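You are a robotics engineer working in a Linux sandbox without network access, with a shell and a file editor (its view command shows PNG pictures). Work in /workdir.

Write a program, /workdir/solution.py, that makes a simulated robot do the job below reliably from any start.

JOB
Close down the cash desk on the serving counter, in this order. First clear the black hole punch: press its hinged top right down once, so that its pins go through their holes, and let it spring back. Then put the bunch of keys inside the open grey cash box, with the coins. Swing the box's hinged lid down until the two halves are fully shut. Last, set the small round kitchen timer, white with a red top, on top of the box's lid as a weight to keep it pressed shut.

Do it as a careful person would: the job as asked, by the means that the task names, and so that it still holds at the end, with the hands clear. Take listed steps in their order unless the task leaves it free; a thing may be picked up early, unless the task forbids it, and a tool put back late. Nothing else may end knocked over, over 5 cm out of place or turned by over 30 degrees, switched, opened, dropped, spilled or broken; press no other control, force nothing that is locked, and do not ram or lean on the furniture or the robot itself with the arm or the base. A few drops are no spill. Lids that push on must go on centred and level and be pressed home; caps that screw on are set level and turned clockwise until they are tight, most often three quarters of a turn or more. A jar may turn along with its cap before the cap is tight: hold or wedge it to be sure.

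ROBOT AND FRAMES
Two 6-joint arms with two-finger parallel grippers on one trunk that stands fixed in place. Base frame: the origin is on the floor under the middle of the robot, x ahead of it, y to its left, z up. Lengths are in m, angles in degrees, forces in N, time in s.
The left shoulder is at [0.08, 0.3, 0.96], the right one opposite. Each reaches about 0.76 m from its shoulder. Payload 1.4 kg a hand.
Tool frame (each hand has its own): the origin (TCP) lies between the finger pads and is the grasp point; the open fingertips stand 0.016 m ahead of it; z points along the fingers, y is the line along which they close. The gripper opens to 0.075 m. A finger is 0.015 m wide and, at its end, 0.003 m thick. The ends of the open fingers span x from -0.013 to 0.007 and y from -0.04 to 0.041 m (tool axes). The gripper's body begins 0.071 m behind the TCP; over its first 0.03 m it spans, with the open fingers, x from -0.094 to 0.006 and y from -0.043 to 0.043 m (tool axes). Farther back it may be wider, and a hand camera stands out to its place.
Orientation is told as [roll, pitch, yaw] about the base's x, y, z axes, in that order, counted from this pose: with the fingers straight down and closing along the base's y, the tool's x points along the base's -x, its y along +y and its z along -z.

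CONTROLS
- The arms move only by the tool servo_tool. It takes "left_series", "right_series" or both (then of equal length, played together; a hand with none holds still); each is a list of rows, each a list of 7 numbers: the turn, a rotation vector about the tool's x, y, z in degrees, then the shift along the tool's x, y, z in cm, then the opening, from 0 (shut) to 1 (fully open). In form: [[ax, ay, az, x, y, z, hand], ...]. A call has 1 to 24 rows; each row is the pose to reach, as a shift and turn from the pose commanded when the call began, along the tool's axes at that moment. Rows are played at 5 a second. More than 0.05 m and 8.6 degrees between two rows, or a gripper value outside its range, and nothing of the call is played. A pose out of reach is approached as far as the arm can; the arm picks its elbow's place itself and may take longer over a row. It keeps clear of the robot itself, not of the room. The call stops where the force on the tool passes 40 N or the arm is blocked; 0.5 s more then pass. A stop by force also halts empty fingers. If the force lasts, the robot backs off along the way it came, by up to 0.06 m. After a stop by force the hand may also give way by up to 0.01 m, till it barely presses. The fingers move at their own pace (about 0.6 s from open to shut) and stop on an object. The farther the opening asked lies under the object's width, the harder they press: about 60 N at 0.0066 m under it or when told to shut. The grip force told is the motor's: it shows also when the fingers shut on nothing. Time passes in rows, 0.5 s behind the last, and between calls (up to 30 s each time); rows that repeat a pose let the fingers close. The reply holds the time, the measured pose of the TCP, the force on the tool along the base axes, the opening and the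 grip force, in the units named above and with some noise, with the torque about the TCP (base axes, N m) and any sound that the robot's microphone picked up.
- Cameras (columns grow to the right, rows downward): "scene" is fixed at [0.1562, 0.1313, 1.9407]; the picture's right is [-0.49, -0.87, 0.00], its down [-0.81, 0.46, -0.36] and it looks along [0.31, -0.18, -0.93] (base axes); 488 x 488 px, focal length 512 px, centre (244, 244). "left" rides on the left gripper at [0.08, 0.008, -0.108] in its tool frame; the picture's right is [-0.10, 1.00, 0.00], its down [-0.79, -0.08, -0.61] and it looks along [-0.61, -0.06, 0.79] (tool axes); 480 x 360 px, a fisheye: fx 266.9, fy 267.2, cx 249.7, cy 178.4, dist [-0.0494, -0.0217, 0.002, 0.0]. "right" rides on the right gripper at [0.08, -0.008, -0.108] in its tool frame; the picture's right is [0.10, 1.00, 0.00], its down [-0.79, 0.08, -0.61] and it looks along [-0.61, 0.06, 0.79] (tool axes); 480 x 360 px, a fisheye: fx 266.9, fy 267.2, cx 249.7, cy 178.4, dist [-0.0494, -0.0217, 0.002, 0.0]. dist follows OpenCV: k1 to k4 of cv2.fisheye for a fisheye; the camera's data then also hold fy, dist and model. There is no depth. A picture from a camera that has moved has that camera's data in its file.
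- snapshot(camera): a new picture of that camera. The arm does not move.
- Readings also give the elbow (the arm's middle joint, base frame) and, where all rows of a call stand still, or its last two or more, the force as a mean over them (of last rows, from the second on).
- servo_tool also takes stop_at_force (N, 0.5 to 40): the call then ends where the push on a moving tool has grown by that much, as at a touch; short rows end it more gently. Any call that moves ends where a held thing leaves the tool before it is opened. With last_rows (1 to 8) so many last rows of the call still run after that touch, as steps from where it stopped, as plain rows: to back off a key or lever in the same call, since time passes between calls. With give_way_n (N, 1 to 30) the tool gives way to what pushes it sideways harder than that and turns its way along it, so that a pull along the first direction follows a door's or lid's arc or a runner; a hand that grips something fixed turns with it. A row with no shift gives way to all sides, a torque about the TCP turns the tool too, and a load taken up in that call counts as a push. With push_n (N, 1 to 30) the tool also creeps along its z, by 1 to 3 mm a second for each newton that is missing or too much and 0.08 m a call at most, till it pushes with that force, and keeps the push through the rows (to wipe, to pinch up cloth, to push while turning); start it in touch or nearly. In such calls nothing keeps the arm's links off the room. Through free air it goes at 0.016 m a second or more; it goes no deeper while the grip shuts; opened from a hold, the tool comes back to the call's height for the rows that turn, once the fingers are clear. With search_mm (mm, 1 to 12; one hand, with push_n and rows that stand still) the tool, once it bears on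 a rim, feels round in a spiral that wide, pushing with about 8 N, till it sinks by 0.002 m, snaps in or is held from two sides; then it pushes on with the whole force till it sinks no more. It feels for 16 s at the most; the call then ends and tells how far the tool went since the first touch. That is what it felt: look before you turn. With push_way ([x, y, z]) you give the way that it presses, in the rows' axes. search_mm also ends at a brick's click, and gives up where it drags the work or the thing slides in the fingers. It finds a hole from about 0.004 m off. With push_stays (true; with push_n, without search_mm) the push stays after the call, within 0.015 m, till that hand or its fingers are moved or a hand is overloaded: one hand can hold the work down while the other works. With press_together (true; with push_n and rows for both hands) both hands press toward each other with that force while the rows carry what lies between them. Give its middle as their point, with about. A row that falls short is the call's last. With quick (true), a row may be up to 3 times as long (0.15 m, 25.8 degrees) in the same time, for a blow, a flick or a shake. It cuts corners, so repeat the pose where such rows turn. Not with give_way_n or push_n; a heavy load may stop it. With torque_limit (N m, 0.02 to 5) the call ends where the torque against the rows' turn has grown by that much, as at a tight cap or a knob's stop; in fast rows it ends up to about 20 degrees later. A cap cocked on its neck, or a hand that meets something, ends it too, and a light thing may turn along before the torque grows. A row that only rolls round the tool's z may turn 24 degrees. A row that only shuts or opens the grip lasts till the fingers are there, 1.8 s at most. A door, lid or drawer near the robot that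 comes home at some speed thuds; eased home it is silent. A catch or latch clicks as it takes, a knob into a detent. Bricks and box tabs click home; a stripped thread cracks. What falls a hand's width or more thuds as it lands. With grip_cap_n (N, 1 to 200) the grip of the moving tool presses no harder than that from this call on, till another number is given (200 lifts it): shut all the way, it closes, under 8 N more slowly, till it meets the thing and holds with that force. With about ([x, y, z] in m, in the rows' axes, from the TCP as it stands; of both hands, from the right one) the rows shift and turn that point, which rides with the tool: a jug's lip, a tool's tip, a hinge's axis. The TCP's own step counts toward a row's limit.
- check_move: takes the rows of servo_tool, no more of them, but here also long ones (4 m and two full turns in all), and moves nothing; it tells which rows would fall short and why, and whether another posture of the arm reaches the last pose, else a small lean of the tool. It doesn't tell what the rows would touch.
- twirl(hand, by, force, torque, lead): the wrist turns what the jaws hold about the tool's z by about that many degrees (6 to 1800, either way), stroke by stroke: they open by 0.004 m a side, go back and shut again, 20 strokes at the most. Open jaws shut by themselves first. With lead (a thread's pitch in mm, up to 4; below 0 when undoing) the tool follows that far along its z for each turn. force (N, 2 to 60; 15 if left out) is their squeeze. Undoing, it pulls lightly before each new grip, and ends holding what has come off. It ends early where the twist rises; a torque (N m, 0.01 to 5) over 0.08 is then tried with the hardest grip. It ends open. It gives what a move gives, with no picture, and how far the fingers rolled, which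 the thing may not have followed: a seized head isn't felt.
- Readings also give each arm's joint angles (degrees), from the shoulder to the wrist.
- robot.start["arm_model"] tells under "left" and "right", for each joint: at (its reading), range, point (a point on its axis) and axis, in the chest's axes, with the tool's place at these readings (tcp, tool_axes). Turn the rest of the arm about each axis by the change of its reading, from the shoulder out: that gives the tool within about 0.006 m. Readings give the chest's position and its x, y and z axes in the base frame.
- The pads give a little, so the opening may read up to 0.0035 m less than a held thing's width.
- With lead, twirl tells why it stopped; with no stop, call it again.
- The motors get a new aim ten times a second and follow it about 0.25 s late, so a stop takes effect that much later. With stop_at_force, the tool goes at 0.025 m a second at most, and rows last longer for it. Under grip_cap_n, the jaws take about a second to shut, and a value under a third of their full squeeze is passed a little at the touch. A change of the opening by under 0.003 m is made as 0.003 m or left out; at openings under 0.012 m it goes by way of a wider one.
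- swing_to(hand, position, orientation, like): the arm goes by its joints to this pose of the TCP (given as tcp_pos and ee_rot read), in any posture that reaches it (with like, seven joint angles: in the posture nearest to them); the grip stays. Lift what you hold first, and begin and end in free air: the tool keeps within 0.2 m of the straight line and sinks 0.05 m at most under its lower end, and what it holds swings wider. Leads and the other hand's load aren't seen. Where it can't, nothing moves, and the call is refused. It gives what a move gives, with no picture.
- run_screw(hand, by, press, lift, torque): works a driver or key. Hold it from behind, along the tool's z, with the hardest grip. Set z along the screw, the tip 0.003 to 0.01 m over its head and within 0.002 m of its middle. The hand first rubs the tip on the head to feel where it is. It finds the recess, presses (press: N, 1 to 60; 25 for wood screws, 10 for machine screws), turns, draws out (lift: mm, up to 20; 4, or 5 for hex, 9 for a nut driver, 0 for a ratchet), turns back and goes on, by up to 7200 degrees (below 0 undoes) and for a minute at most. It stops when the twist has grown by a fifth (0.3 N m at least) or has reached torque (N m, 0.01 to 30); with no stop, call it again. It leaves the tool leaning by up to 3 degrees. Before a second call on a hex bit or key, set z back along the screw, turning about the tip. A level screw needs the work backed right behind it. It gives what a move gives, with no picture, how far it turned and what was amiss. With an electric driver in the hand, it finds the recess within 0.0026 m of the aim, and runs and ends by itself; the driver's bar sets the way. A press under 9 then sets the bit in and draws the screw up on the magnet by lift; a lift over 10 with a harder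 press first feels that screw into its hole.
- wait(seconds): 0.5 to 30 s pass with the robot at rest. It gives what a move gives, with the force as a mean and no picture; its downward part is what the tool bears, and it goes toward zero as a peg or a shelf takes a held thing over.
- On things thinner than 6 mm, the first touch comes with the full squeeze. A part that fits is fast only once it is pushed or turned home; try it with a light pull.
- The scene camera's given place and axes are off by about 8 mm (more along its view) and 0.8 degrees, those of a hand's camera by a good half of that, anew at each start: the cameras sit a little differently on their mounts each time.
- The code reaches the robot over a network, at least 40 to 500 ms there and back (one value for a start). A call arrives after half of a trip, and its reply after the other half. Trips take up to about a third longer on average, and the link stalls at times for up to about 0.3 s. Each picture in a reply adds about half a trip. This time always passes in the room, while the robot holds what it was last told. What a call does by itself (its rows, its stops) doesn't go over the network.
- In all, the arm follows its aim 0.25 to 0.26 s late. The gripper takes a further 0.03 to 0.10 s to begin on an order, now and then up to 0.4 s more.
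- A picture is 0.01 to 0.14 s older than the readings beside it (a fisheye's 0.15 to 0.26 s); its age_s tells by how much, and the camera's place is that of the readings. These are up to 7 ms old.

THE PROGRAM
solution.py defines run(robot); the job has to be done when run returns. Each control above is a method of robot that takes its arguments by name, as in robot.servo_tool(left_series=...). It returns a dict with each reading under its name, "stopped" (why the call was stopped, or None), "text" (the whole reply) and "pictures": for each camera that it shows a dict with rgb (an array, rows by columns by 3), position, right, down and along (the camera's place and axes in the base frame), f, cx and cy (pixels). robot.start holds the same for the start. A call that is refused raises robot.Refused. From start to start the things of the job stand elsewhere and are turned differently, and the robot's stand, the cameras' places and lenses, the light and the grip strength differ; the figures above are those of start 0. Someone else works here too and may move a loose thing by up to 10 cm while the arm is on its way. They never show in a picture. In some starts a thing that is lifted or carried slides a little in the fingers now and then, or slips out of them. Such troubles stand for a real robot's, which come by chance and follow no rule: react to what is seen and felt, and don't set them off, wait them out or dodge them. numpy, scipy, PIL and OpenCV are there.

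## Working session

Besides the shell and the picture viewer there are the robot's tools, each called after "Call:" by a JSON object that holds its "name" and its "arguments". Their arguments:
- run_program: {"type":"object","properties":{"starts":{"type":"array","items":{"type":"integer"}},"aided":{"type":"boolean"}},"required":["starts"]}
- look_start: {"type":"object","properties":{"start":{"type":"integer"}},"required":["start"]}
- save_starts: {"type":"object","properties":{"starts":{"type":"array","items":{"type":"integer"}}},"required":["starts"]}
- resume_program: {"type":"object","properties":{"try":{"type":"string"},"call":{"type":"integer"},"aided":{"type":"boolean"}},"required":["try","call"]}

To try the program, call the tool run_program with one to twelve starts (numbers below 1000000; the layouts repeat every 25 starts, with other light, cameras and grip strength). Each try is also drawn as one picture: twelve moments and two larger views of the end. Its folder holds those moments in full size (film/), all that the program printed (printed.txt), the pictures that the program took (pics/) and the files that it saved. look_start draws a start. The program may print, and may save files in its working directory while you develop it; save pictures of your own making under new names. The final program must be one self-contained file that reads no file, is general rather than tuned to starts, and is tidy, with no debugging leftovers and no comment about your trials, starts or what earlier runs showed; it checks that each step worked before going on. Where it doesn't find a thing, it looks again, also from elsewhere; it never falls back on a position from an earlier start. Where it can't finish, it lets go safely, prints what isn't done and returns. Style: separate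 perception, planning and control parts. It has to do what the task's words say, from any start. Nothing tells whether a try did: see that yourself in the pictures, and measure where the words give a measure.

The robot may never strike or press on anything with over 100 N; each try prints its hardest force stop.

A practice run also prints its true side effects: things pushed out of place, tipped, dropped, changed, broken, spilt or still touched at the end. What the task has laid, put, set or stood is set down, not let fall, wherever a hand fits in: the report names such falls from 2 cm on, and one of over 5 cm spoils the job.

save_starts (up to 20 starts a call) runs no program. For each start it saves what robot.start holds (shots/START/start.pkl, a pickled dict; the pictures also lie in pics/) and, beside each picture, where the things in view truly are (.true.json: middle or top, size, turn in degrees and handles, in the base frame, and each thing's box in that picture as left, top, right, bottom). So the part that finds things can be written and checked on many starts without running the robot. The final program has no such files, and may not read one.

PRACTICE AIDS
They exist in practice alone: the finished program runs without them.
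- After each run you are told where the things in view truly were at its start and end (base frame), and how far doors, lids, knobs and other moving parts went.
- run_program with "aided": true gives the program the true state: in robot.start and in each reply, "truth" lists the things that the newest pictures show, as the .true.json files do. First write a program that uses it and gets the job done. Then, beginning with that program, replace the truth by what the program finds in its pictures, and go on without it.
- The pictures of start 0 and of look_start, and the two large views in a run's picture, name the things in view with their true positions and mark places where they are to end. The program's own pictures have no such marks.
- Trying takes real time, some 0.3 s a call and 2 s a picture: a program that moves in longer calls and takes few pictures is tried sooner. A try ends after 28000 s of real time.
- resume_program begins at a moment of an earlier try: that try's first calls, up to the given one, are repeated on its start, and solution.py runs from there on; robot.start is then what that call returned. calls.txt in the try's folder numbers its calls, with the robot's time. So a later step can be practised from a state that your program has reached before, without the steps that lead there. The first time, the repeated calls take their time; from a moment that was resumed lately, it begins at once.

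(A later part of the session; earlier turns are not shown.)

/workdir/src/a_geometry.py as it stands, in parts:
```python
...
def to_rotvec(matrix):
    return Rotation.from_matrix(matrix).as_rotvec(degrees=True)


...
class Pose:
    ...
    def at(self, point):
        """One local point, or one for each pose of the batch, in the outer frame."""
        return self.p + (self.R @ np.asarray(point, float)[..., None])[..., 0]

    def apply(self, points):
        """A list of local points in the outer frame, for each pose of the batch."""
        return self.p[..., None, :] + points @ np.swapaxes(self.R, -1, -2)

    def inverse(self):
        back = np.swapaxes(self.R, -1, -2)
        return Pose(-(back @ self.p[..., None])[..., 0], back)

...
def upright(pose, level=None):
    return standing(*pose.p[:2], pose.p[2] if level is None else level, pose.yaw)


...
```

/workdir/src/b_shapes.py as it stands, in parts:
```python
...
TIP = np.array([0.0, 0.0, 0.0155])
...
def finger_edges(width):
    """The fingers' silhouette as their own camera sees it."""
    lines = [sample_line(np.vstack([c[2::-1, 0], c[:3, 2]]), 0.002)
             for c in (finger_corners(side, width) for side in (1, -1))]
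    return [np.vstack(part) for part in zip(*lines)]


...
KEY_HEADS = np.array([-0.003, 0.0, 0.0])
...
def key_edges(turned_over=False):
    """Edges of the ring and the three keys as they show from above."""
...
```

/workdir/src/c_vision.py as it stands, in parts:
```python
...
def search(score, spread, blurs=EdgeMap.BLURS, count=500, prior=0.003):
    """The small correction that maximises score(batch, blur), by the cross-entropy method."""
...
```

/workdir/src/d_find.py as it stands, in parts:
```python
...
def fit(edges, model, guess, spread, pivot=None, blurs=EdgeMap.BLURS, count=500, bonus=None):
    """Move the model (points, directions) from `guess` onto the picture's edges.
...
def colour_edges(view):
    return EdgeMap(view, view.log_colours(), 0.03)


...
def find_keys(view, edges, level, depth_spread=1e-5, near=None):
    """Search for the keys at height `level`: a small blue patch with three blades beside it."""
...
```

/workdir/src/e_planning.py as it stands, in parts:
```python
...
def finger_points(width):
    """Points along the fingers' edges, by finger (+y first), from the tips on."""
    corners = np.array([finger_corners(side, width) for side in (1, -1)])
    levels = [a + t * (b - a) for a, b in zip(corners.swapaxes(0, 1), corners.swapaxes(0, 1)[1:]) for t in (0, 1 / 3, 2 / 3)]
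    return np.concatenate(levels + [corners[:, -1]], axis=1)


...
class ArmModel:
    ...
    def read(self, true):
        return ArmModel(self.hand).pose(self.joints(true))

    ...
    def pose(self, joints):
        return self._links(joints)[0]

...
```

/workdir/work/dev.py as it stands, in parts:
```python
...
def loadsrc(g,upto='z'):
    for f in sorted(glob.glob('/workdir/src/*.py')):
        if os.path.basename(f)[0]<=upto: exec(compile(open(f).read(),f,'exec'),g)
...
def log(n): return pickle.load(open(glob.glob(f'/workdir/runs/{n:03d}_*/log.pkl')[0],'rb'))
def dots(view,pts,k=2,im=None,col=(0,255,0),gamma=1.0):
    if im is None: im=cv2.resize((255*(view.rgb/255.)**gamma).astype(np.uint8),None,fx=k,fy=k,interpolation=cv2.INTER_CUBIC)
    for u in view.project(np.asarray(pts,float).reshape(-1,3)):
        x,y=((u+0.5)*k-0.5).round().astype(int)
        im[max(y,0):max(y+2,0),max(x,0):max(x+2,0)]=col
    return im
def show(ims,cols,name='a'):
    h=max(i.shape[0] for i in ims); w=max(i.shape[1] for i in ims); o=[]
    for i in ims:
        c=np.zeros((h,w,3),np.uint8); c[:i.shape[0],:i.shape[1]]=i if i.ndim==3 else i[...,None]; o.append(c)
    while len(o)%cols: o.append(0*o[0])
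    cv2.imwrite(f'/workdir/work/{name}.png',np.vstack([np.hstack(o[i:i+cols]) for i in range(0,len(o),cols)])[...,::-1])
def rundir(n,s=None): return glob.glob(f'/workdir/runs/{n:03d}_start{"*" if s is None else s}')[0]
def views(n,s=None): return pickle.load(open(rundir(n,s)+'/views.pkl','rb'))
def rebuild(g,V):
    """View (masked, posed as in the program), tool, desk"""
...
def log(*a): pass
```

Call:
{"name": "run_program", "arguments": {"starts": [0,3,5,14,16,9], "aided": true}}

```text
start 0: the program ran to its end; ended at 193 s after 78 calls; force stops 0; side effects: none; picture: runs/011_start0/film.png
truly, at the start (base frame, m): hole punch lever middle [0.51, 0.26, 0.938], turned to -0.0 degrees (shut 0.0, open 16.0); bunch of keys middle [0.481, -0.286, 0.883], turned 82.0 degrees; cash box top [0.507, -0.05, 0.884], turned -93.0 degrees; cash box lid middle [0.637, -0.056, 1.014], turned to 105.0 degrees (shut 0.0, open 105.0); kitchen timer middle [0.489, 0.132, 0.897], turned -92.0 degrees; hole punch middle [0.52, 0.26, 0.899], turned -90.0 degrees; coin middle [0.484, -0.126, 0.885], turned -109.0 degrees; dial middle [0.489, 0.132, 0.928], turned to 0.0 degrees (shut 0.0, open 355.0); coin middle [0.483, -0.076, 0.885], turned -69.0 degrees; coin middle [0.534, -0.124, 0.885], turned 91.0 degrees; coin middle [0.533, -0.074, 0.885], turned 131.0 degrees; cash box middle [0.507, -0.05, 0.906], turned -93.0 degrees; coin middle [0.481, -0.026, 0.885], turned -29.0 degrees; coin middle [0.48, 0.024, 0.885], turned 11.0 degrees; card reader cancel key middle [0.64, -0.411, 0.905], slid to -0.0 (shut 0.0, open 0.002); coin middle [0.53, 0.026, 0.885], turned -149.0 degrees
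truly, at the end (base frame, m): hole punch lever middle [0.51, 0.26, 0.938], turned to -0.0 degrees (shut 0.0, open 16.0); bunch of keys middle [0.526, -0.237, 0.883], turned 79.0 degrees; cash box top [0.507, -0.05, 0.884], turned -93.0 degrees; cash box lid middle [0.637, -0.056, 1.014], turned to 105.0 degrees (shut 0.0, open 105.0); kitchen timer middle [0.489, 0.132, 0.897], turned -92.0 degrees; hole punch middle [0.52, 0.26, 0.899], turned -90.0 degrees; dial middle [0.489, 0.132, 0.928], turned to 0.0 degrees (shut 0.0, open 355.0); coin middle [0.484, -0.126, 0.885], turned -109.0 degrees; desk bell middle [0.57, 0.62, 0.911], turned 90.0 degrees; card reader enter key middle [0.635, -0.443, 0.905], slid to -0.0 (shut 0.0, open 0.002); card reader cancel key middle [0.64, -0.411, 0.905], slid to -0.0 (shut 0.0, open 0.002); coin middle [0.534, -0.124, 0.885], turned 91.0 degrees; coin middle [0.483, -0.076, 0.885], turned -69.0 degrees; card reader five key middle [0.669, -0.433, 0.911], slid to -0.0 (shut 0.0, open 0.002)
truly, parts that move: hole punch lever turns from 0 (shut) to 16 (open) degrees: -0 at the start, -0 to 16 on the way, -0 at the end; cash box lid turns from 0 (shut) to 105 (open) degrees: 105 at the start, 105 to 105 on the way, 105 at the end; dial turns from 0 (shut) to 355 (open) degrees: 0 at the start, 0 to 0 on the way, 0 at the end; card reader cancel key slides from 0 (shut) to 2 (open) mm: -0 at the start, -0 to -0 on the way, -0 at the end; card reader enter key slides from 0 (shut) to 2 (open) mm: -0 at the start, -0 to -0 on the way, -0 at the end; coffee machine switch turns from -7 (shut) to 7 (open) degrees: -7 at the start, -7 to -7 on the way, -7 at the end; coffee machine lid turns from 0 (shut) to 100 (open) degrees: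 -0 at the start, -0 to -0 on the way, -0 at the end; card reader five key slides from 0 (shut) to 2 (open) mm: -0 at the start, -0 to -0 on the way, -0 at the end
[35] heard: thud
stow_keys: the fingers missed the keys' heads
stow_keys: the keys have moved
Not done: putting the keys in the box; swinging the lid down; pressing the lid home; setting the timer on the lid.

start 3: the program ran to its end; ended at 215 s after 84 calls; force stops 0; side effects: none; picture: runs/011_start3/film.png
truly, at the start (base frame, m): hole punch lever middle [0.51, 0.16, 0.938], turned to -0.0 degrees (shut 0.0, open 16.0); bunch of keys middle [0.532, -0.506, 0.883], turned -152.0 degrees; cash box top [0.522, -0.209, 0.884], turned -176.0 degrees; cash box lid middle [0.532, -0.339, 1.014], turned to 105.0 degrees (shut 0.0, open 105.0); kitchen timer middle [0.559, 0.036, 0.897], turned 26.0 degrees; coin middle [0.444, -0.195, 0.885], turned 168.0 degrees; coin middle [0.501, -0.237, 0.885], turned 48.0 degrees; coin middle [0.494, -0.188, 0.885], turned -152.0 degrees; cash box middle [0.522, -0.209, 0.906], turned -176.0 degrees; coin middle [0.55, -0.23, 0.885], turned 88.0 degrees; coin middle [0.543, -0.181, 0.885], turned -112.0 degrees; hole punch middle [0.52, 0.16, 0.899], turned -90.0 degrees; coin middle [0.6, -0.223, 0.885], turned 128.0 degrees; coin middle [0.593, -0.174, 0.885], turned -72.0 degrees; desk bell middle [0.57, 0.52, 0.911], turned 90.0 degrees; guest pager middle [0.67, 0.25, 0.89], turned -90.0 degrees
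truly, at the end (base frame, m): hole punch lever middle [0.51, 0.16, 0.938], turned to -0.0 degrees (shut 0.0, open 16.0); bunch of keys middle [0.481, -0.556, 0.883], turned -159.0 degrees; cash box top [0.522, -0.209, 0.884], turned -176.0 degrees; cash box lid middle [0.532, -0.339, 1.014], turned to 105.0 degrees (shut 0.0, open 105.0); kitchen timer middle [0.559, 0.036, 0.897], turned 26.0 degrees; coin middle [0.451, -0.244, 0.885], turned 8.0 degrees; coin middle [0.444, -0.195, 0.885], turned 168.0 degrees; coin middle [0.501, -0.237, 0.885], turned 48.0 degrees; coin middle [0.494, -0.188, 0.885], turned -152.0 degrees; cash box middle [0.522, -0.209, 0.906], turned -176.0 degrees; desk bell middle [0.57, 0.52, 0.911], turned 90.0 degrees; coin middle [0.55, -0.23, 0.885], turned 88.0 degrees; coin middle [0.543, -0.181, 0.885], turned -112.0 degrees; hole punch middle [0.52, 0.16, 0.899], turned -90.0 degrees; card reader cancel key middle [0.64, -0.511, 0.905], slid to -0.0 (shut 0.0, open 0.002); coin middle [0.6, -0.223, 0.885], turned 128.0 degrees
truly, parts that move: hole punch lever turns from 0 (shut) to 16 (open) degrees: -0 at the start, -0 to 16 on the way, -0 at the end; cash box lid turns from 0 (shut) to 105 (open) degrees: 105 at the start, 105 to 105 on the way, 105 at the end; dial turns from 0 (shut) to 355 (open) degrees: 0 at the start, 0 to 0 on the way, 0 at the end; card reader cancel key slides from 0 (shut) to 2 (open) mm: -0 at the start, -0 to -0 on the way, -0 at the end; card reader enter key slides from 0 (shut) to 2 (open) mm: -0 at the start, -0 to -0 on the way, -0 at the end; pager one key slides from 0 (shut) to 4 (open) mm: -0 at the start, -0 to -0 on the way, -0 at the end; butter lid turns from 0 (shut) to 95 (open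) degrees: -0 at the start, -0 to -0 on the way, -0 at the end; coffee machine switch turns from -7 (shut) to 7 (open) degrees: -7 at the start, -7 to -7 on the way, -7 at the end
[41] heard: thud
stow_keys: the keys have moved
stow_keys: the fingers missed the keys' heads
Not done: putting the keys in the box; swinging the lid down; pressing the lid home; setting the timer on the lid.

start 5: the program ran to its end; ended at 365 s after 159 calls; force stops 0; side effects: none; picture: runs/011_start5/film.png
truly, at the start (base frame, m): hole punch lever middle [0.51, 0.21, 0.938], turned to -0.0 degrees (shut 0.0, open 16.0); bunch of keys middle [0.468, -0.442, 0.883], turned -13.0 degrees; cash box top [0.509, -0.09, 0.884], turned 7.0 degrees; cash box lid middle [0.493, 0.039, 1.014], turned to 105.0 degrees (shut 0.0, open 105.0); kitchen timer middle [0.491, 0.08, 0.897], turned 83.0 degrees; coin middle [0.44, -0.129, 0.885], turned 111.0 degrees; hole punch middle [0.52, 0.21, 0.899], turned -90.0 degrees; coin middle [0.431, -0.08, 0.885], turned -49.0 degrees; coin middle [0.489, -0.119, 0.885], turned 71.0 degrees; coin middle [0.48, -0.07, 0.885], turned -89.0 degrees; cash box middle [0.509, -0.09, 0.906], turned 7.0 degrees; dial middle [0.491, 0.08, 0.928], turned to 0.0 degrees (shut 0.0, open 355.0); coin middle [0.538, -0.11, 0.885], turned 31.0 degrees; coin middle [0.529, -0.061, 0.885], turned -129.0 degrees; coin middle [0.587, -0.1, 0.885], turned -9.0 degrees; guest pager middle [0.67, 0.3, 0.89], turned -90.0 degrees
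truly, at the end (base frame, m): hole punch lever middle [0.51, 0.21, 0.938], turned to -0.0 degrees (shut 0.0, open 16.0); cash box lid middle [0.509, -0.092, 0.956], turned to -0.0 degrees (shut 0.0, open 105.0); kitchen timer middle [0.491, 0.08, 0.897], turned 83.0 degrees; hole punch middle [0.52, 0.21, 0.899], turned -90.0 degrees; desk bell middle [0.57, 0.57, 0.911], turned 90.0 degrees; card reader enter key middle [0.635, -0.493, 0.905], slid to -0.0 (shut 0.0, open 0.002); card reader cancel key middle [0.64, -0.461, 0.905], slid to -0.0 (shut 0.0, open 0.002); dial middle [0.491, 0.08, 0.928], turned to 0.0 degrees (shut 0.0, open 355.0); cash box middle [0.509, -0.09, 0.906], turned 7.0 degrees; card reader five key middle [0.669, -0.483, 0.911], slid to -0.0 (shut 0.0, open 0.002)
truly, parts that move: hole punch lever turns from 0 (shut) to 16 (open) degrees: -0 at the start, -0 to 16 on the way, -0 at the end; cash box lid turns from 0 (shut) to 105 (open) degrees: 105 at the start, -0 to 105 on the way, -0 at the end; dial turns from 0 (shut) to 355 (open) degrees: 0 at the start, 0 to 0 on the way, 0 at the end; card reader cancel key slides from 0 (shut) to 2 (open) mm: -0 at the start, -0 to -0 on the way, -0 at the end; card reader enter key slides from 0 (shut) to 2 (open) mm: -0 at the start, -0 to -0 on the way, -0 at the end; coffee machine switch turns from -7 (shut) to 7 (open) degrees: -7 at the start, -7 to -7 on the way, -7 at the end; card reader five key slides from 0 (shut) to 2 (open) mm: -0 at the start, -0 to -0 on the way, -0 at the end; spoons drawer slides from 0 (shut) to 416 (open) mm: 0 at the start, 0 to 0 on the way, 0 at the end
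[41] heard: thud
[68] STOPPED stopped in row 6 (right hand): the held thing left the tool; the commanded pose is now the measured one
stow_keys: the right arm was stopped: stopped in row 6 (right hand): the held thing left the tool; the commanded pose is now the measured one
[114] heard: click
weight_lid: the timer has moved
weight_lid: the timer has moved
Not done: setting the timer on the lid.

start 14: the program ran to its end; ended at 241 s after 102 calls; force stops 0; side effects: none; picture: runs/011_start14/film.png
truly, at the start (base frame, m): hole punch lever middle [0.51, 0.21, 0.938], turned to -0.0 degrees (shut 0.0, open 16.0); bunch of keys middle [0.599, -0.328, 0.883], turned 54.0 degrees; cash box top [0.528, -0.107, 0.884], turned 96.0 degrees; cash box lid middle [0.399, -0.121, 1.014], turned to 105.0 degrees (shut 0.0, open 105.0); kitchen timer middle [0.453, 0.093, 0.897], turned -64.0 degrees; hole punch middle [0.52, 0.21, 0.899], turned -90.0 degrees; coin middle [0.517, -0.185, 0.885], turned 40.0 degrees; dial middle [0.453, 0.093, 0.928], turned to 0.0 degrees (shut 0.0, open 355.0); coin middle [0.508, -0.136, 0.885], turned 0.0 degrees; coin middle [0.566, -0.176, 0.885], turned -160.0 degrees; coin middle [0.499, -0.087, 0.885], turned -40.0 degrees; cash box middle [0.528, -0.107, 0.906], turned 96.0 degrees; coin middle [0.557, -0.127, 0.885], turned 160.0 degrees; coin middle [0.49, -0.038, 0.885], turned -80.0 degrees; coin middle [0.548, -0.078, 0.885], turned 120.0 degrees; coin middle [0.539, -0.029, 0.885], turned 80.0 degrees
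truly, at the end (base frame, m): hole punch lever middle [0.51, 0.21, 0.938], turned to -0.0 degrees (shut 0.0, open 16.0); bunch of keys middle [0.606, -0.33, 0.883], turned 54.0 degrees; cash box top [0.528, -0.107, 0.884], turned 96.0 degrees; cash box lid middle [0.399, -0.121, 1.014], turned to 105.0 degrees (shut 0.0, open 105.0); kitchen timer middle [0.453, 0.093, 0.897], turned -64.0 degrees; hole punch middle [0.52, 0.21, 0.899], turned -90.0 degrees; desk bell middle [0.57, 0.57, 0.911], turned 90.0 degrees; coin middle [0.517, -0.185, 0.885], turned 40.0 degrees; dial middle [0.453, 0.093, 0.928], turned to 0.0 degrees (shut 0.0, open 355.0); coin middle [0.508, -0.136, 0.885], turned 0.0 degrees; card reader enter key middle [0.635, -0.493, 0.905], slid to -0.0 (shut 0.0, open 0.002); card reader cancel key middle [0.64, -0.461, 0.905], slid to -0.0 (shut 0.0, open 0.002); coin middle [0.566, -0.176, 0.885], turned -160.0 degrees; coin middle [0.499, -0.087, 0.885], turned -40.0 degrees; cash box middle [0.528, -0.107, 0.906], turned 96.0 degrees
truly, parts that move: hole punch lever turns from 0 (shut) to 16 (open) degrees: -0 at the start, -0 to 16 on the way, -0 at the end; cash box lid turns from 0 (shut) to 105 (open) degrees: 105 at the start, 105 to 105 on the way, 105 at the end; dial turns from 0 (shut) to 355 (open) degrees: 0 at the start, 0 to 0 on the way, 0 at the end; card reader cancel key slides from 0 (shut) to 2 (open) mm: -0 at the start, -0 to -0 on the way, -0 at the end; card reader enter key slides from 0 (shut) to 2 (open) mm: -0 at the start, -0 to -0 on the way, -0 at the end; card reader five key slides from 0 (shut) to 2 (open) mm: -0 at the start, -0 to -0 on the way, -0 at the end; butter lid turns from 0 (shut) to 95 (open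) degrees: -0 at the start, -0 to -0 on the way, -0 at the end; pager one key slides from 0 (shut) to 4 (open) mm: -0 at the start, -0 to -0 on the way, -0 at the end
[36] heard: thud
[91] STOPPED stopped in row 2 (right hand): the held thing left the tool; the commanded pose is now the measured one
stow_keys: the fingers missed the keys' heads
stow_keys: no hand can get at the keys
Not done: putting the keys in the box; swinging the lid down; pressing the lid home; setting the timer on the lid.

start 16: the program ran to its end; ended at 230 s after 87 calls; force stops 0; side effects: none; picture: runs/011_start16/film.png
truly, at the start (base frame, m): hole punch lever middle [0.51, 0.21, 0.938], turned to -0.0 degrees (shut 0.0, open 16.0); bunch of keys middle [0.459, -0.344, 0.883], turned 88.0 degrees; cash box top [0.55, -0.1, 0.884], turned -94.0 degrees; cash box lid middle [0.68, -0.109, 1.014], turned to 105.0 degrees (shut 0.0, open 105.0); kitchen timer middle [0.554, 0.093, 0.897], turned -119.0 degrees; hole punch middle [0.52, 0.21, 0.899], turned -90.0 degrees; coin middle [0.525, -0.175, 0.885], turned -110.0 degrees; coin middle [0.525, -0.125, 0.885], turned -70.0 degrees; coin middle [0.575, -0.175, 0.885], turned 90.0 degrees; coin middle [0.525, -0.075, 0.885], turned -30.0 degrees; cash box middle [0.55, -0.1, 0.906], turned -94.0 degrees; coin middle [0.575, -0.125, 0.885], turned 130.0 degrees; dial middle [0.554, 0.093, 0.928], turned to 0.0 degrees (shut 0.0, open 355.0); coin middle [0.575, -0.075, 0.885], turned 170.0 degrees; coin middle [0.525, -0.025, 0.885], turned 10.0 degrees; guest pager middle [0.67, 0.3, 0.89], turned -90.0 degrees
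truly, at the end (base frame, m): hole punch lever middle [0.51, 0.21, 0.938], turned to -0.0 degrees (shut 0.0, open 16.0); bunch of keys middle [0.536, -0.378, 0.883], turned 96.0 degrees; cash box top [0.55, -0.1, 0.884], turned -94.0 degrees; cash box lid middle [0.68, -0.109, 1.014], turned to 105.0 degrees (shut 0.0, open 105.0); kitchen timer middle [0.554, 0.093, 0.897], turned -119.0 degrees; hole punch middle [0.52, 0.21, 0.899], turned -90.0 degrees; desk bell middle [0.57, 0.57, 0.911], turned 90.0 degrees; coin middle [0.525, -0.175, 0.885], turned -110.0 degrees; card reader enter key middle [0.635, -0.493, 0.905], slid to -0.0 (shut 0.0, open 0.002); card reader cancel key middle [0.64, -0.461, 0.905], slid to -0.0 (shut 0.0, open 0.002); coin middle [0.525, -0.125, 0.885], turned -70.0 degrees; coin middle [0.575, -0.175, 0.885], turned 90.0 degrees
truly, parts that move: hole punch lever turns from 0 (shut) to 16 (open) degrees: -0 at the start, -0 to 16 on the way, -0 at the end; cash box lid turns from 0 (shut) to 105 (open) degrees: 105 at the start, 105 to 105 on the way, 105 at the end; dial turns from 0 (shut) to 355 (open) degrees: 0 at the start, 0 to 0 on the way, 0 at the end; card reader cancel key slides from 0 (shut) to 2 (open) mm: -0 at the start, -0 to -0 on the way, -0 at the end; card reader enter key slides from 0 (shut) to 2 (open) mm: -0 at the start, -0 to -0 on the way, -0 at the end; pager one key slides from 0 (shut) to 4 (open) mm: -0 at the start, -0 to -0 on the way, -0 at the end; pager four key slides from 0 (shut) to 4 (open) mm: -0 at the start, -0 to -0 on the way, -0 at the end; pager three key slides from 0 (shut) to 4 (open) mm: -0 at the start, -0 to -0 on the way, -0 at the end
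[39] heard: thud
stow_keys: the keys have moved
stow_keys: the fingers missed the keys' heads
Not done: putting the keys in the box; swinging the lid down; pressing the lid home; setting the timer on the lid.

start 9: the program ran to its end; ended at 207 s after 86 calls; force stops 1, the hardest at 40 N; side effects: none; picture: runs/011_start9/film.png
truly, at the start (base frame, m): hole punch lever middle [0.56, 0.26, 0.938], turned to -0.0 degrees (shut 0.0, open 16.0); bunch of keys middle [0.539, -0.358, 0.883], turned 136.0 degrees; cash box top [0.579, -0.064, 0.884], turned 62.0 degrees; cash box lid middle [0.465, -0.002, 1.014], turned to 105.0 degrees (shut 0.0, open 105.0); kitchen timer middle [0.574, 0.136, 0.897], turned -11.0 degrees; hole punch middle [0.57, 0.26, 0.899], turned -90.0 degrees; coin middle [0.525, -0.122, 0.885], turned 6.0 degrees; coin middle [0.571, -0.143, 0.885], turned 166.0 degrees; dial middle [0.574, 0.136, 0.928], turned to 0.0 degrees (shut 0.0, open 355.0); coin middle [0.546, -0.076, 0.885], turned -34.0 degrees; coin middle [0.591, -0.097, 0.885], turned 126.0 degrees; cash box middle [0.579, -0.064, 0.906], turned 62.0 degrees; card reader cancel key middle [0.69, -0.411, 0.905], slid to -0.0 (shut 0.0, open 0.002); coin middle [0.567, -0.031, 0.885], turned -75.0 degrees; card reader enter key middle [0.685, -0.443, 0.905], slid to -0.0 (shut 0.0, open 0.002); guest pager middle [0.72, 0.35, 0.89], turned -90.0 degrees
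truly, at the end (base frame, m): hole punch lever middle [0.56, 0.26, 0.938], turned to -0.0 degrees (shut 0.0, open 16.0); bunch of keys middle [0.525, -0.428, 0.883], turned 125.0 degrees; cash box top [0.579, -0.064, 0.884], turned 62.0 degrees; cash box lid middle [0.465, -0.002, 1.014], turned to 105.0 degrees (shut 0.0, open 105.0); kitchen timer middle [0.574, 0.136, 0.897], turned -11.0 degrees; hole punch middle [0.571, 0.26, 0.899], turned -90.0 degrees; coin middle [0.525, -0.122, 0.885], turned 6.0 degrees
truly, parts that move: hole punch lever turns from 0 (shut) to 16 (open) degrees: -0 at the start, -0 to 16 on the way, -0 at the end; cash box lid turns from 0 (shut) to 105 (open) degrees: 105 at the start, 105 to 105 on the way, 105 at the end; dial turns from 0 (shut) to 355 (open) degrees: 0 at the start, 0 to 0 on the way, 0 at the end; card reader cancel key slides from 0 (shut) to 2 (open) mm: -0 at the start, -0 to -0 on the way, -0 at the end; card reader enter key slides from 0 (shut) to 2 (open) mm: -0 at the start, -0 to -0 on the way, -0 at the end; card reader five key slides from 0 (shut) to 2 (open) mm: -0 at the start, -0 to -0 on the way, -0 at the end; coffee machine switch turns from -7 (shut) to 7 (open) degrees: -7 at the start, -7 to -7 on the way, -7 at the end; butter lid turns from 0 (shut) to 95 (open) degrees: -0 at the start, -0 to -0 on the way, -0 at the end
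[46] heard: thud
[50] STOPPED stopped in row 3 (left hand): the force on the tool passed its limit at 40 N (the readings are from after the stop); the commanded pose is now the measured one
stow_keys: the keys have moved
stow_keys: the fingers missed the keys' heads
Not done: putting the keys in the box; swinging the lid down; pressing the lid home; setting the timer on the lid.
```

```bash
cd /workdir/runs; for s in 0 3 14 16 9; do echo "== $s"; sed -n '/STEP stow_keys/,$p' 011_start$s/log.txt | grep -v -E "see (box|punch|timer)|  lid|   sink" | cut -c1-95 | sed 's/match //;s/share //'; done
```

```text
== 0
[43]   STEP stow_keys
[43]   plan keys right cost 0.4 [ 1.1 33.6 77.9 63.6 15.1 77.7]
[48]   see keys [ 464.3 -288.4  881.5] 83.7 0.54 1.00
[48]   plan keys right cost 0.4 [ 0.8 32.7 79.5 63.8 15.1 80.7]
[50]   see keys [ 464.  -288.9  881.5] 82.5 0.54 1.00
[53]   see keys [ 464.3 -284.7  879.7] 84.3 0.45 1.00
[61]   see keys [ 463.4 -286.4  879.8] 84.1 0.41 1.00
[61]   straddle [ 2.5 -3.9  1.8] 0.8448
[63]   grip 0.0358
[64]   TROUBLE the fingers missed the keys' heads
[68]   see keys [ 491.6 -287.1  878. ] 83.8 0.38 1.00
[68]   plan keys right cost 0.7 [ 0.9 39.4 68.5 68.  15.1 80.6]
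[71]   see keys [ 488.7 -285.4  881.1] 84.1 0.55 1.00
[74]   see keys [ 508.2 -237.2  880.4] 79.7 0.52 0.92
[74]   TROUBLE the keys have moved
[78]   see keys [ 515.  -238.7  878. ] 81.2 0.39 1.00
== 3
[47]   STEP stow_keys
[47]   plan keys right cost 0.6 [-25.   50.9  48.   64.5  17.   58.5]
[52]   see keys [ 522.2 -517.   876.5] -150.9 0.40 1.00
[52]   plan keys right cost 0.6 [-25.5  49.2  51.1  62.7  16.6  56.9]
[54]   see keys [ 522.6 -517.3  877. ] -149.2 0.41 1.00
[57]   see keys [ 489.8 -556.7  875.6] -151.8 0.44 0.87
[57]   TROUBLE the keys have moved
[61]   see keys [ 493.7 -554.5  878. ] -158.4 0.38 1.00
[61]   plan keys right cost 0.4 [-29.3  51.   47.7  66.7  11.8  53.9]
[64]   see keys [ 489.9 -558.   876.7] -152.5 0.47 1.00
[64]   plan keys right cost 0.6 [-29.9  50.7  48.   67.8  13.1  60.4]
[66]   see keys [ 487.8 -560.4  878. ] -152.2 0.46 1.00
[69]   see keys [ 488.6 -557.6  876.9] -152.8 0.44 1.00
[77]   see keys [ 488.2 -557.5  876.2] -152.7 0.42 1.00
[77]   straddle [-0.7 -0.5  1.8] 0.6499
[79]   grip 0.0246
[80]   TROUBLE the fingers missed the keys' heads
[84]   see keys [ 475.3 -563.2  878. ] -160.3 0.39 1.00
== 14
[44]   STEP stow_keys
[44]   plan keys right cost 5.0 [-11.1  50.2  56.3  52.3  33.7  48.4]
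[49]   see keys [ 604.1 -324.2  881.5] 54.7 0.39 1.00
[49]   plan keys right cost 5.1 [-10.1  51.6  54.   53.1  33.5  47.9]
[51]   see keys [ 605.5 -322.7  880.5] 54.7 0.41 1.00
[55]   see keys [ 608.9 -320.6  879.7] 57.5 0.38 1.00
[61]   see keys [ 603.8 -325.6  882.9] 56.6 0.41 0.95
[61]   straddle [ 6.9 -2.9  2. ] 0.9561
[64]   see keys [ 606.6 -325.1  881.7] 55.8 0.38 1.00
[68]   see keys [ 599.7 -332.4  885.9] 56.0 0.42 0.96
[68]   straddle [10.2 -2.4  2.3] 0.3981
[71]   see keys [ 602.  -329.8  884.4] 55.4 0.43 1.00
[78]   see keys [ 603.7 -327.6  883.3] 56.2 0.34 0.97
[78]   straddle [-2.8 -0.4  2. ] 0.7578
[81]   see keys [ 603.3 -325.6  883. ] 55.7 0.45 1.00
[89]   see keys [ 603.3 -326.9  883.2] 55.9 0.36 0.98
[89]   straddle [1.1 0.7 1.8] 0.4016
[91] STOPPED stopped in row 2 (right hand): the held thing left the tool; the commanded pose is
[91]   grip 0.0059
[92]   TROUBLE the fingers missed the keys' heads
[98]   see keys [ 611.8 -328.9  876.7] 53.5 0.30 1.00
[98]   TROUBLE no hand can get at the keys
== 16
[44]   STEP stow_keys
[44]   plan keys right cost 1.0 [ -4.7  32.3  80.8  65.  -18.9 -77.3]
[49]   see keys [ 459.9 -351.3  875.4] 88.6 0.49 1.00
[53]   see keys [ 540.9 -398.   873.4] 109.1 0.47 0.42
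[53]   TROUBLE the keys have moved
[57]   see keys [ 541.6 -389.2  878. ] 103.3 0.35 1.00
[57]   plan keys right cost 1.1 [ -6.8  47.5  56.3  65.1 -21.6 -57.3]
[60]   see keys [ 535.1 -388.8  878.7] 106.4 0.54 1.00
[60]   plan keys right cost 1.0 [ -8.4  48.3  54.3  67.6 -16.7 -53.4]
[62]   see keys [ 536.4 -394.1  875.4] 107.1 0.54 1.00
[66]   see keys [ 537.1 -395.4  876. ] 107.1 0.46 1.00
[71]   see keys [ 534.3 -390.9  879.8] 106.5 0.46 1.00
[71]   straddle [-5.8 -2.   1.7] 0.8165
[74]   see keys [ 536.1 -391.4  878. ] 106.7 0.46 1.00
[80]   see keys [ 535.4 -389.2  879.7] 106.7 0.44 1.00
[80]   straddle [-2.  -0.4  2.1] 0.2411
[82]   grip 0.0432
[83]   TROUBLE the fingers missed the keys' heads
[87]   see keys [ 541.6 -383.4  878. ] 102.3 0.38 1.00
== 9
[52]   STEP stow_keys
[52]   plan keys right cost 1.1 [ -2.5  36.   77.1  43.8 -21.2 -35.7]
[57]   see keys [ 538.  -364.7  878.5] 138.7 0.50 1.00
[61]   see keys [ 532.5 -457.7  876.5] 138.0 0.37 0.66
[61]   TROUBLE the keys have moved
[65]   see keys [ 532.1 -449.8  878. ] 142.6 0.47 1.00
[65]   plan keys right cost 1.1 [-13.8  34.9  79.5  37.5 -13.9 -19.1]
[68]   see keys [ 530.9 -449.   877.9] 140.0 0.50 1.00
[71]   see keys [ 530.8 -451.8  878. ] 139.7 0.45 1.00
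[79]   see keys [ 531.3 -451.4  877.6] 139.7 0.42 1.00
[79]   straddle [-1.4  0.5  1.6] 0.523
[81]   grip 0.0243
[82]   TROUBLE the fingers missed the keys' heads
[86]   see keys [ 525.3 -435.6  878. ] 126.4 0.48 1.00
```

```bash
cd /workdir/runs; sed -n '/STEP stow_keys/,$p' 011_start5/log.txt | grep -v -E "see (punch)|   sink" | cut -c1-95 | sed 's/match //;s/share //'; cd ../work; cat > t_k.py <<'E'
from dev import *; loadsrc(globals(),'f')
import re
np.set_printoptions(precision=1,suppress=True,linewidth=200)
ims=[]
for s in (5,0,3,14,16,9):
    L=open(rundir(11,s)+'/log.txt').read(); ns=re.findall(r'\[(\d+)\]   straddle[^\n]*\n(?:[^\n]*STOPPED[^\n]*\n)?\[\d+\]   grip (\S+)',L); ns={int(a):b for a,b in ns}
    for V in views(11,s):
        if V['n'] in ns:
            v,t,d=rebuild(globals(),V); E=colour_edges(v); lvl=t.at(TIP)[2]-.001
            k=find_keys(v,E,lvl,.002); k=fit(E,key_edges(),k.pose,[3,3,2,.001,.001,.003],blurs=(2.,1.,1.)); q=t.inverse()@k.pose
            c=finger_points(.068)[:,:4]; 
            print(s,ns[V['n']],'heads in tool',1000*q.at(KEY_HEADS),'tilt %.0f'%np.degrees(np.arccos(-t.R[2,2])),'kx',q.R[:2,0],'tips z',1000*q.inverse().apply(c[:,1])[:,2],'ktilt',to_rotvec(upright(k.pose).R.T@k.pose.R)[:2],1000*V['arms']['right']['mount'][0])
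            im=dots(v,t.apply(finger_edges(V['arms']['right']['width'])[0])[::3],2.4,None,(255,0,0),gamma=.7)
            im=im[::-1,::-1][330:630,340:760].copy(); cv2.putText(im,f"{s} {ns[V['n']]}",(3,16),0,.55,(0,255,0)); ims.append(im)
show(ims,4)
E
python3 t_k.py
```

```text
[45]   STEP stow_keys
[45]   plan keys right cost 0.3 [-20.1  37.3  72.7  58.8   3.9  12.5]
[50]   see keys [ 469.8 -498.4  880. ] -13.2 0.51 0.88
[50]   plan keys right cost 0.3 [-25.9  43.2  62.7  62.9   4.2  14.3]
[53]   see keys [ 468.5 -508.8  880.8] -13.2 0.50 1.00
[53]   plan keys right cost 0.3 [-27.1  44.3  60.9  63.8   4.4  15.5]
[55]   see keys [ 469.  -508.6  879.8] -12.1 0.47 1.00
[58]   see keys [ 471.7 -507.3  879. ] -14.1 0.45 1.00
[65]   see keys [ 471.  -507.2  880.4] -13.3 0.50 1.00
[65]   straddle [ 1.7 -0.9  1.6] 1.16
[67]   grip 0.0496
[68] STOPPED stopped in row 6 (right hand): the held thing left the tool; the commanded pose is
[68]   TROUBLE the right arm was stopped: stopped in row 6 (right hand): the held thing left th
[72]   see box [505.5 -92.8 880.9] 7.2 0.53 1.00
[72]   lid 105
[72]   see timer [487.3  75.6 880. ] -0.0 0.70 0.45
[72]   see keys [ 475.  -513.2  878. ] -9.8 0.43 1.00
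[72]   plan keys right cost 0.3 [-27.1  46.9  56.3  66.1   4.9  18.9]
[75]   see keys [ 468.3 -507.5  881. ] -12.6 0.44 1.00
[75]   plan keys right cost 0.3 [-26.9  44.1  61.2  63.7   4.5  15.9]
[77]   see keys [ 468.8 -508.2  880.4] -11.8 0.45 1.00
[80]   see keys [ 469.7 -508.   879.9] -13.1 0.46 1.00
[86]   see keys [ 469.4 -508.7  880. ] -13.4 0.49 1.00
[86]   straddle [0.9 0.2 1.6] 0.6311
[88]   grip 0.0496
[92]   see box [505.1 -91.6 882.6] 7.4 0.56 0.56
[97]   release 0.0496
[100]   see keys [ 481.6 -100.2  885.8] -10.6 0.56 1.00
[100]   STEP swing_lid
[100]   plan box right cost 4.0 [-6.7 26.5 79.9 60.5 55.8  3.4]
[103]   see box [508.2 -94.1 883.1] 6.8 0.54 0.70
[108]    lid [-0.5 -4.9 -0.3] [6.7 6.3 6.3] 
[110]    lid [-0.5  5.   4.6] [4.7 0.  2.1] 
[112]    lid [-0.8  3.1  4.1] [0.4 0.  1. ] 
[114] heard: click
[114]    lid [ 2.5 -1.5 -1.7] [-3.7  2.3 -0.9] heard: click
[118]   see box [503.8 -93.7 888.7] 6.9 0.55 1.00
[118]   lid 0
[118]   see timer [487.3  75.9 880. ] 0.0 0.69 1.00
[118]   STEP latch_lid
[118]   plan box right cost 1.4 [20.3 36.1 57.  63.9 -1.   1.5]
[121]   see box [502.5 -90.7 879.6] 6.1 0.56 0.69
[129]   pressed heard: click
[130]   STEP weight_lid
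[130]   plan timer right cost 1.8 [ 47.3  45.   60.8  35.9 -24.9 -27.5]
[133]   see timer [487.4  76.9 885.8] 0.0 0.67 1.00
[136]   see timer [491.7  75.2 885.5] -0.0 0.57 1.00
[139]   see timer [447.9  62.2 882.1] -0.0 0.35 0.49
[139]   TROUBLE the timer has moved
[144]   see box [504. -94. 888.] 7.0 0.55 1.00
[144]   lid 0
[144]   see timer [487.4  75.9 880. ] -0.0 0.70 1.00
[144]   plan timer right cost 1.8 [ 47.6  39.9  72.4  23.2 -24.8 -22.3]
[148]   see timer [488.8  77.  885.4] -0.0 0.64 1.00
[151]   see timer [490.8  76.1 885.1] 0.0 0.52 1.00
[154]   see timer [  0.    0.  885.1] 0.0 0.00 0.00
[154]   TROUBLE the timer has moved
[159]   see box [504.1 -93.9 887.8] 6.9 0.55 1.00
[159]   lid 0
[159]   see timer [487.8  75.6 880. ] -0.0 0.70 1.00
5 0.0496 heads in tool [ 5.4  0.5 17.7] tilt 11 kx [-1.  0.] tips z [3.  1.7] ktilt [ 1.7 -1.7] [  74.6   -7.7 -101.5]
5 0.0496 heads in tool [ 5.1 -0.6 17. ] tilt 11 kx [-1. -0.] tips z [ 3.3 -0.1] ktilt [0.1 0.3] [  74.6   -7.7 -101.5]
0 0.0358 heads in tool [ 7.5  3.3 16.2] tilt 15 kx [-1. -0.] tips z [2.2 0.2] ktilt [1.  0.1] [  79.5   -7.3 -111.5]
3 0.0246 heads in tool [ 5.  -0.3 18.8] tilt 16 kx [1. 0.] tips z [1.3 5.1] ktilt [0.3 1.6] [  80.2   -8.1 -111.1]
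14 0.0059 heads in tool [11.7 -0.6 13. ] tilt 40 kx [-0.8  0.2] tips z [2.9 0. ] ktilt [ 0.5 -0.4] [  75.7   -4.7 -112. ]
16 0.0432 heads in tool [ 9.   0.1 17.4] tilt 20 kx [0.9 0.2] tips z [0.4 5.5] ktilt [-1.3 -0.7] [  87.4  -15.  -114.7]
9 0.0243 heads in tool [10.7  0.8 13.8] tilt 31 kx [ 0.9 -0. ] tips z [-0.8  2.3] ktilt [0.3 1.8] [  84.6   -5.5 -108.9]
```

View /workdir/work/a.png

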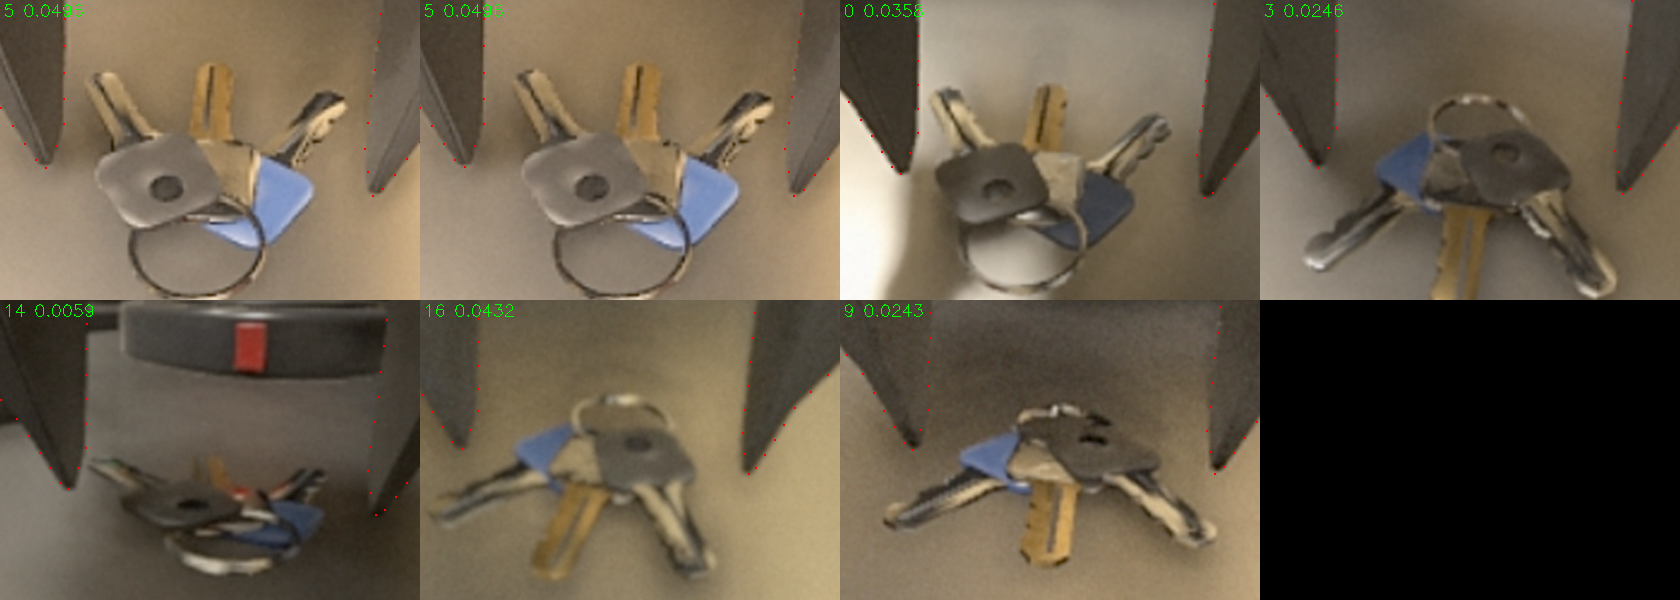

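```bash
cd /workdir/work; python3 - <<'E'
import re,glob
for s in (0,3,5,14,16,9):
    L=open(f'../runs/011_start{s}/log.txt').read(); L=L[L.index('STEP clear_punch'):L.index('STEP stow_keys')]
    o=[]
    for l in L.splitlines():
        m=re.search(r'below (\S+) lag (\S+) \[([^\]]*)\]',l)
        if m: F=[float(x) for x in m[3].split()]; o.append(f'{float(m[1]):.0f}/{F[2]:.0f}')
        elif 'thud' in l: o.append('T')
    print(s,re.findall(r'plan punch (.*)',L)[-1],' '.join(o),F)
E
cat > t_k.py <<'E'
from dev import *; loadsrc(globals(),'f')
import re
ims=[]
for s in (5,0,9,14):
    L=open(rundir(11,s)+'/log.txt').read(); n=int(re.findall(r'\[(\d+)\]   STEP stow',L)[0]); V=[V for V in views(11,s) if V['n']<n][-1]
    v,t,d=rebuild(globals(),V); ims.append(cv2.resize((255*(v.rgb[::-1,::-1][140:,100:400]/255.)**.7).astype(np.uint8),(420,308)))
for V in views(11,5):
    if V['n'] in (106,110,112,114,133,136,139,154): ims.append(cv2.resize(V['pic']['rgb'][::-1,::-1],(420,315)))
show(ims,4)
E
python3 t_k.py
```

```text
0 left cost 0.8 [-5.5 29.  74.8 62.3 -0.8 -0.3] -16/4 -8/3 -1/0 0/6 5/8 9/9 14/10 20/13 T 23/17 23/18 24/20 24/23 25/27 29/29 31/32 [-8.8, 0.6, 32.1]
3 left cost 1.0 [-18.9  32.   69.3  63.    0.1   0.5] -16/1 -6/2 -0/4 1/7 2/8 5/10 8/13 10/14 13/16 17/18 21/21 T 25/22 25/25 29/27 30/29 32/32 [-9.5, 3.6, 32.5]
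5 left cost 1.2 [-12.7  30.6  71.7  64.8   1.1  -2. ] -14/1 -7/2 -1/2 -0/7 1/9 3/10 6/12 9/15 11/17 14/20 17/22 20/24 T 24/26 28/29 29/32 [-9.1, 1.5, 32.1]
14 left cost 0.8 [-11.8  28.1  74.6  60.8  -0.9  -1.3] -15/4 -7/2 -2/3 -0/6 3/6 6/8 11/12 14/13 19/15 T 23/17 23/20 24/23 25/27 29/28 31/31 32/37 [-9.4, 2.2, 37.2]
16 left cost 1.0 [-11.2  29.5  74.2  61.2  -1.2   0.5] -14/-0 -4/3 -2/4 -1/6 -0/10 3/11 6/13 8/15 11/18 14/20 18/21 T 21/24 25/26 27/28 29/32 [-10.1, 2.5, 32.2]
9 left cost 1.4 [-5.4 33.9 67.1 58.   1.7  2.5] -18/1 -5/2 0/4 1/7 3/8 6/10 8/12 10/12 12/14 15/16 17/18 20/20 T 23/22 26/23 29/26 31/29 [-10.5, 0.9, 29.0]
```

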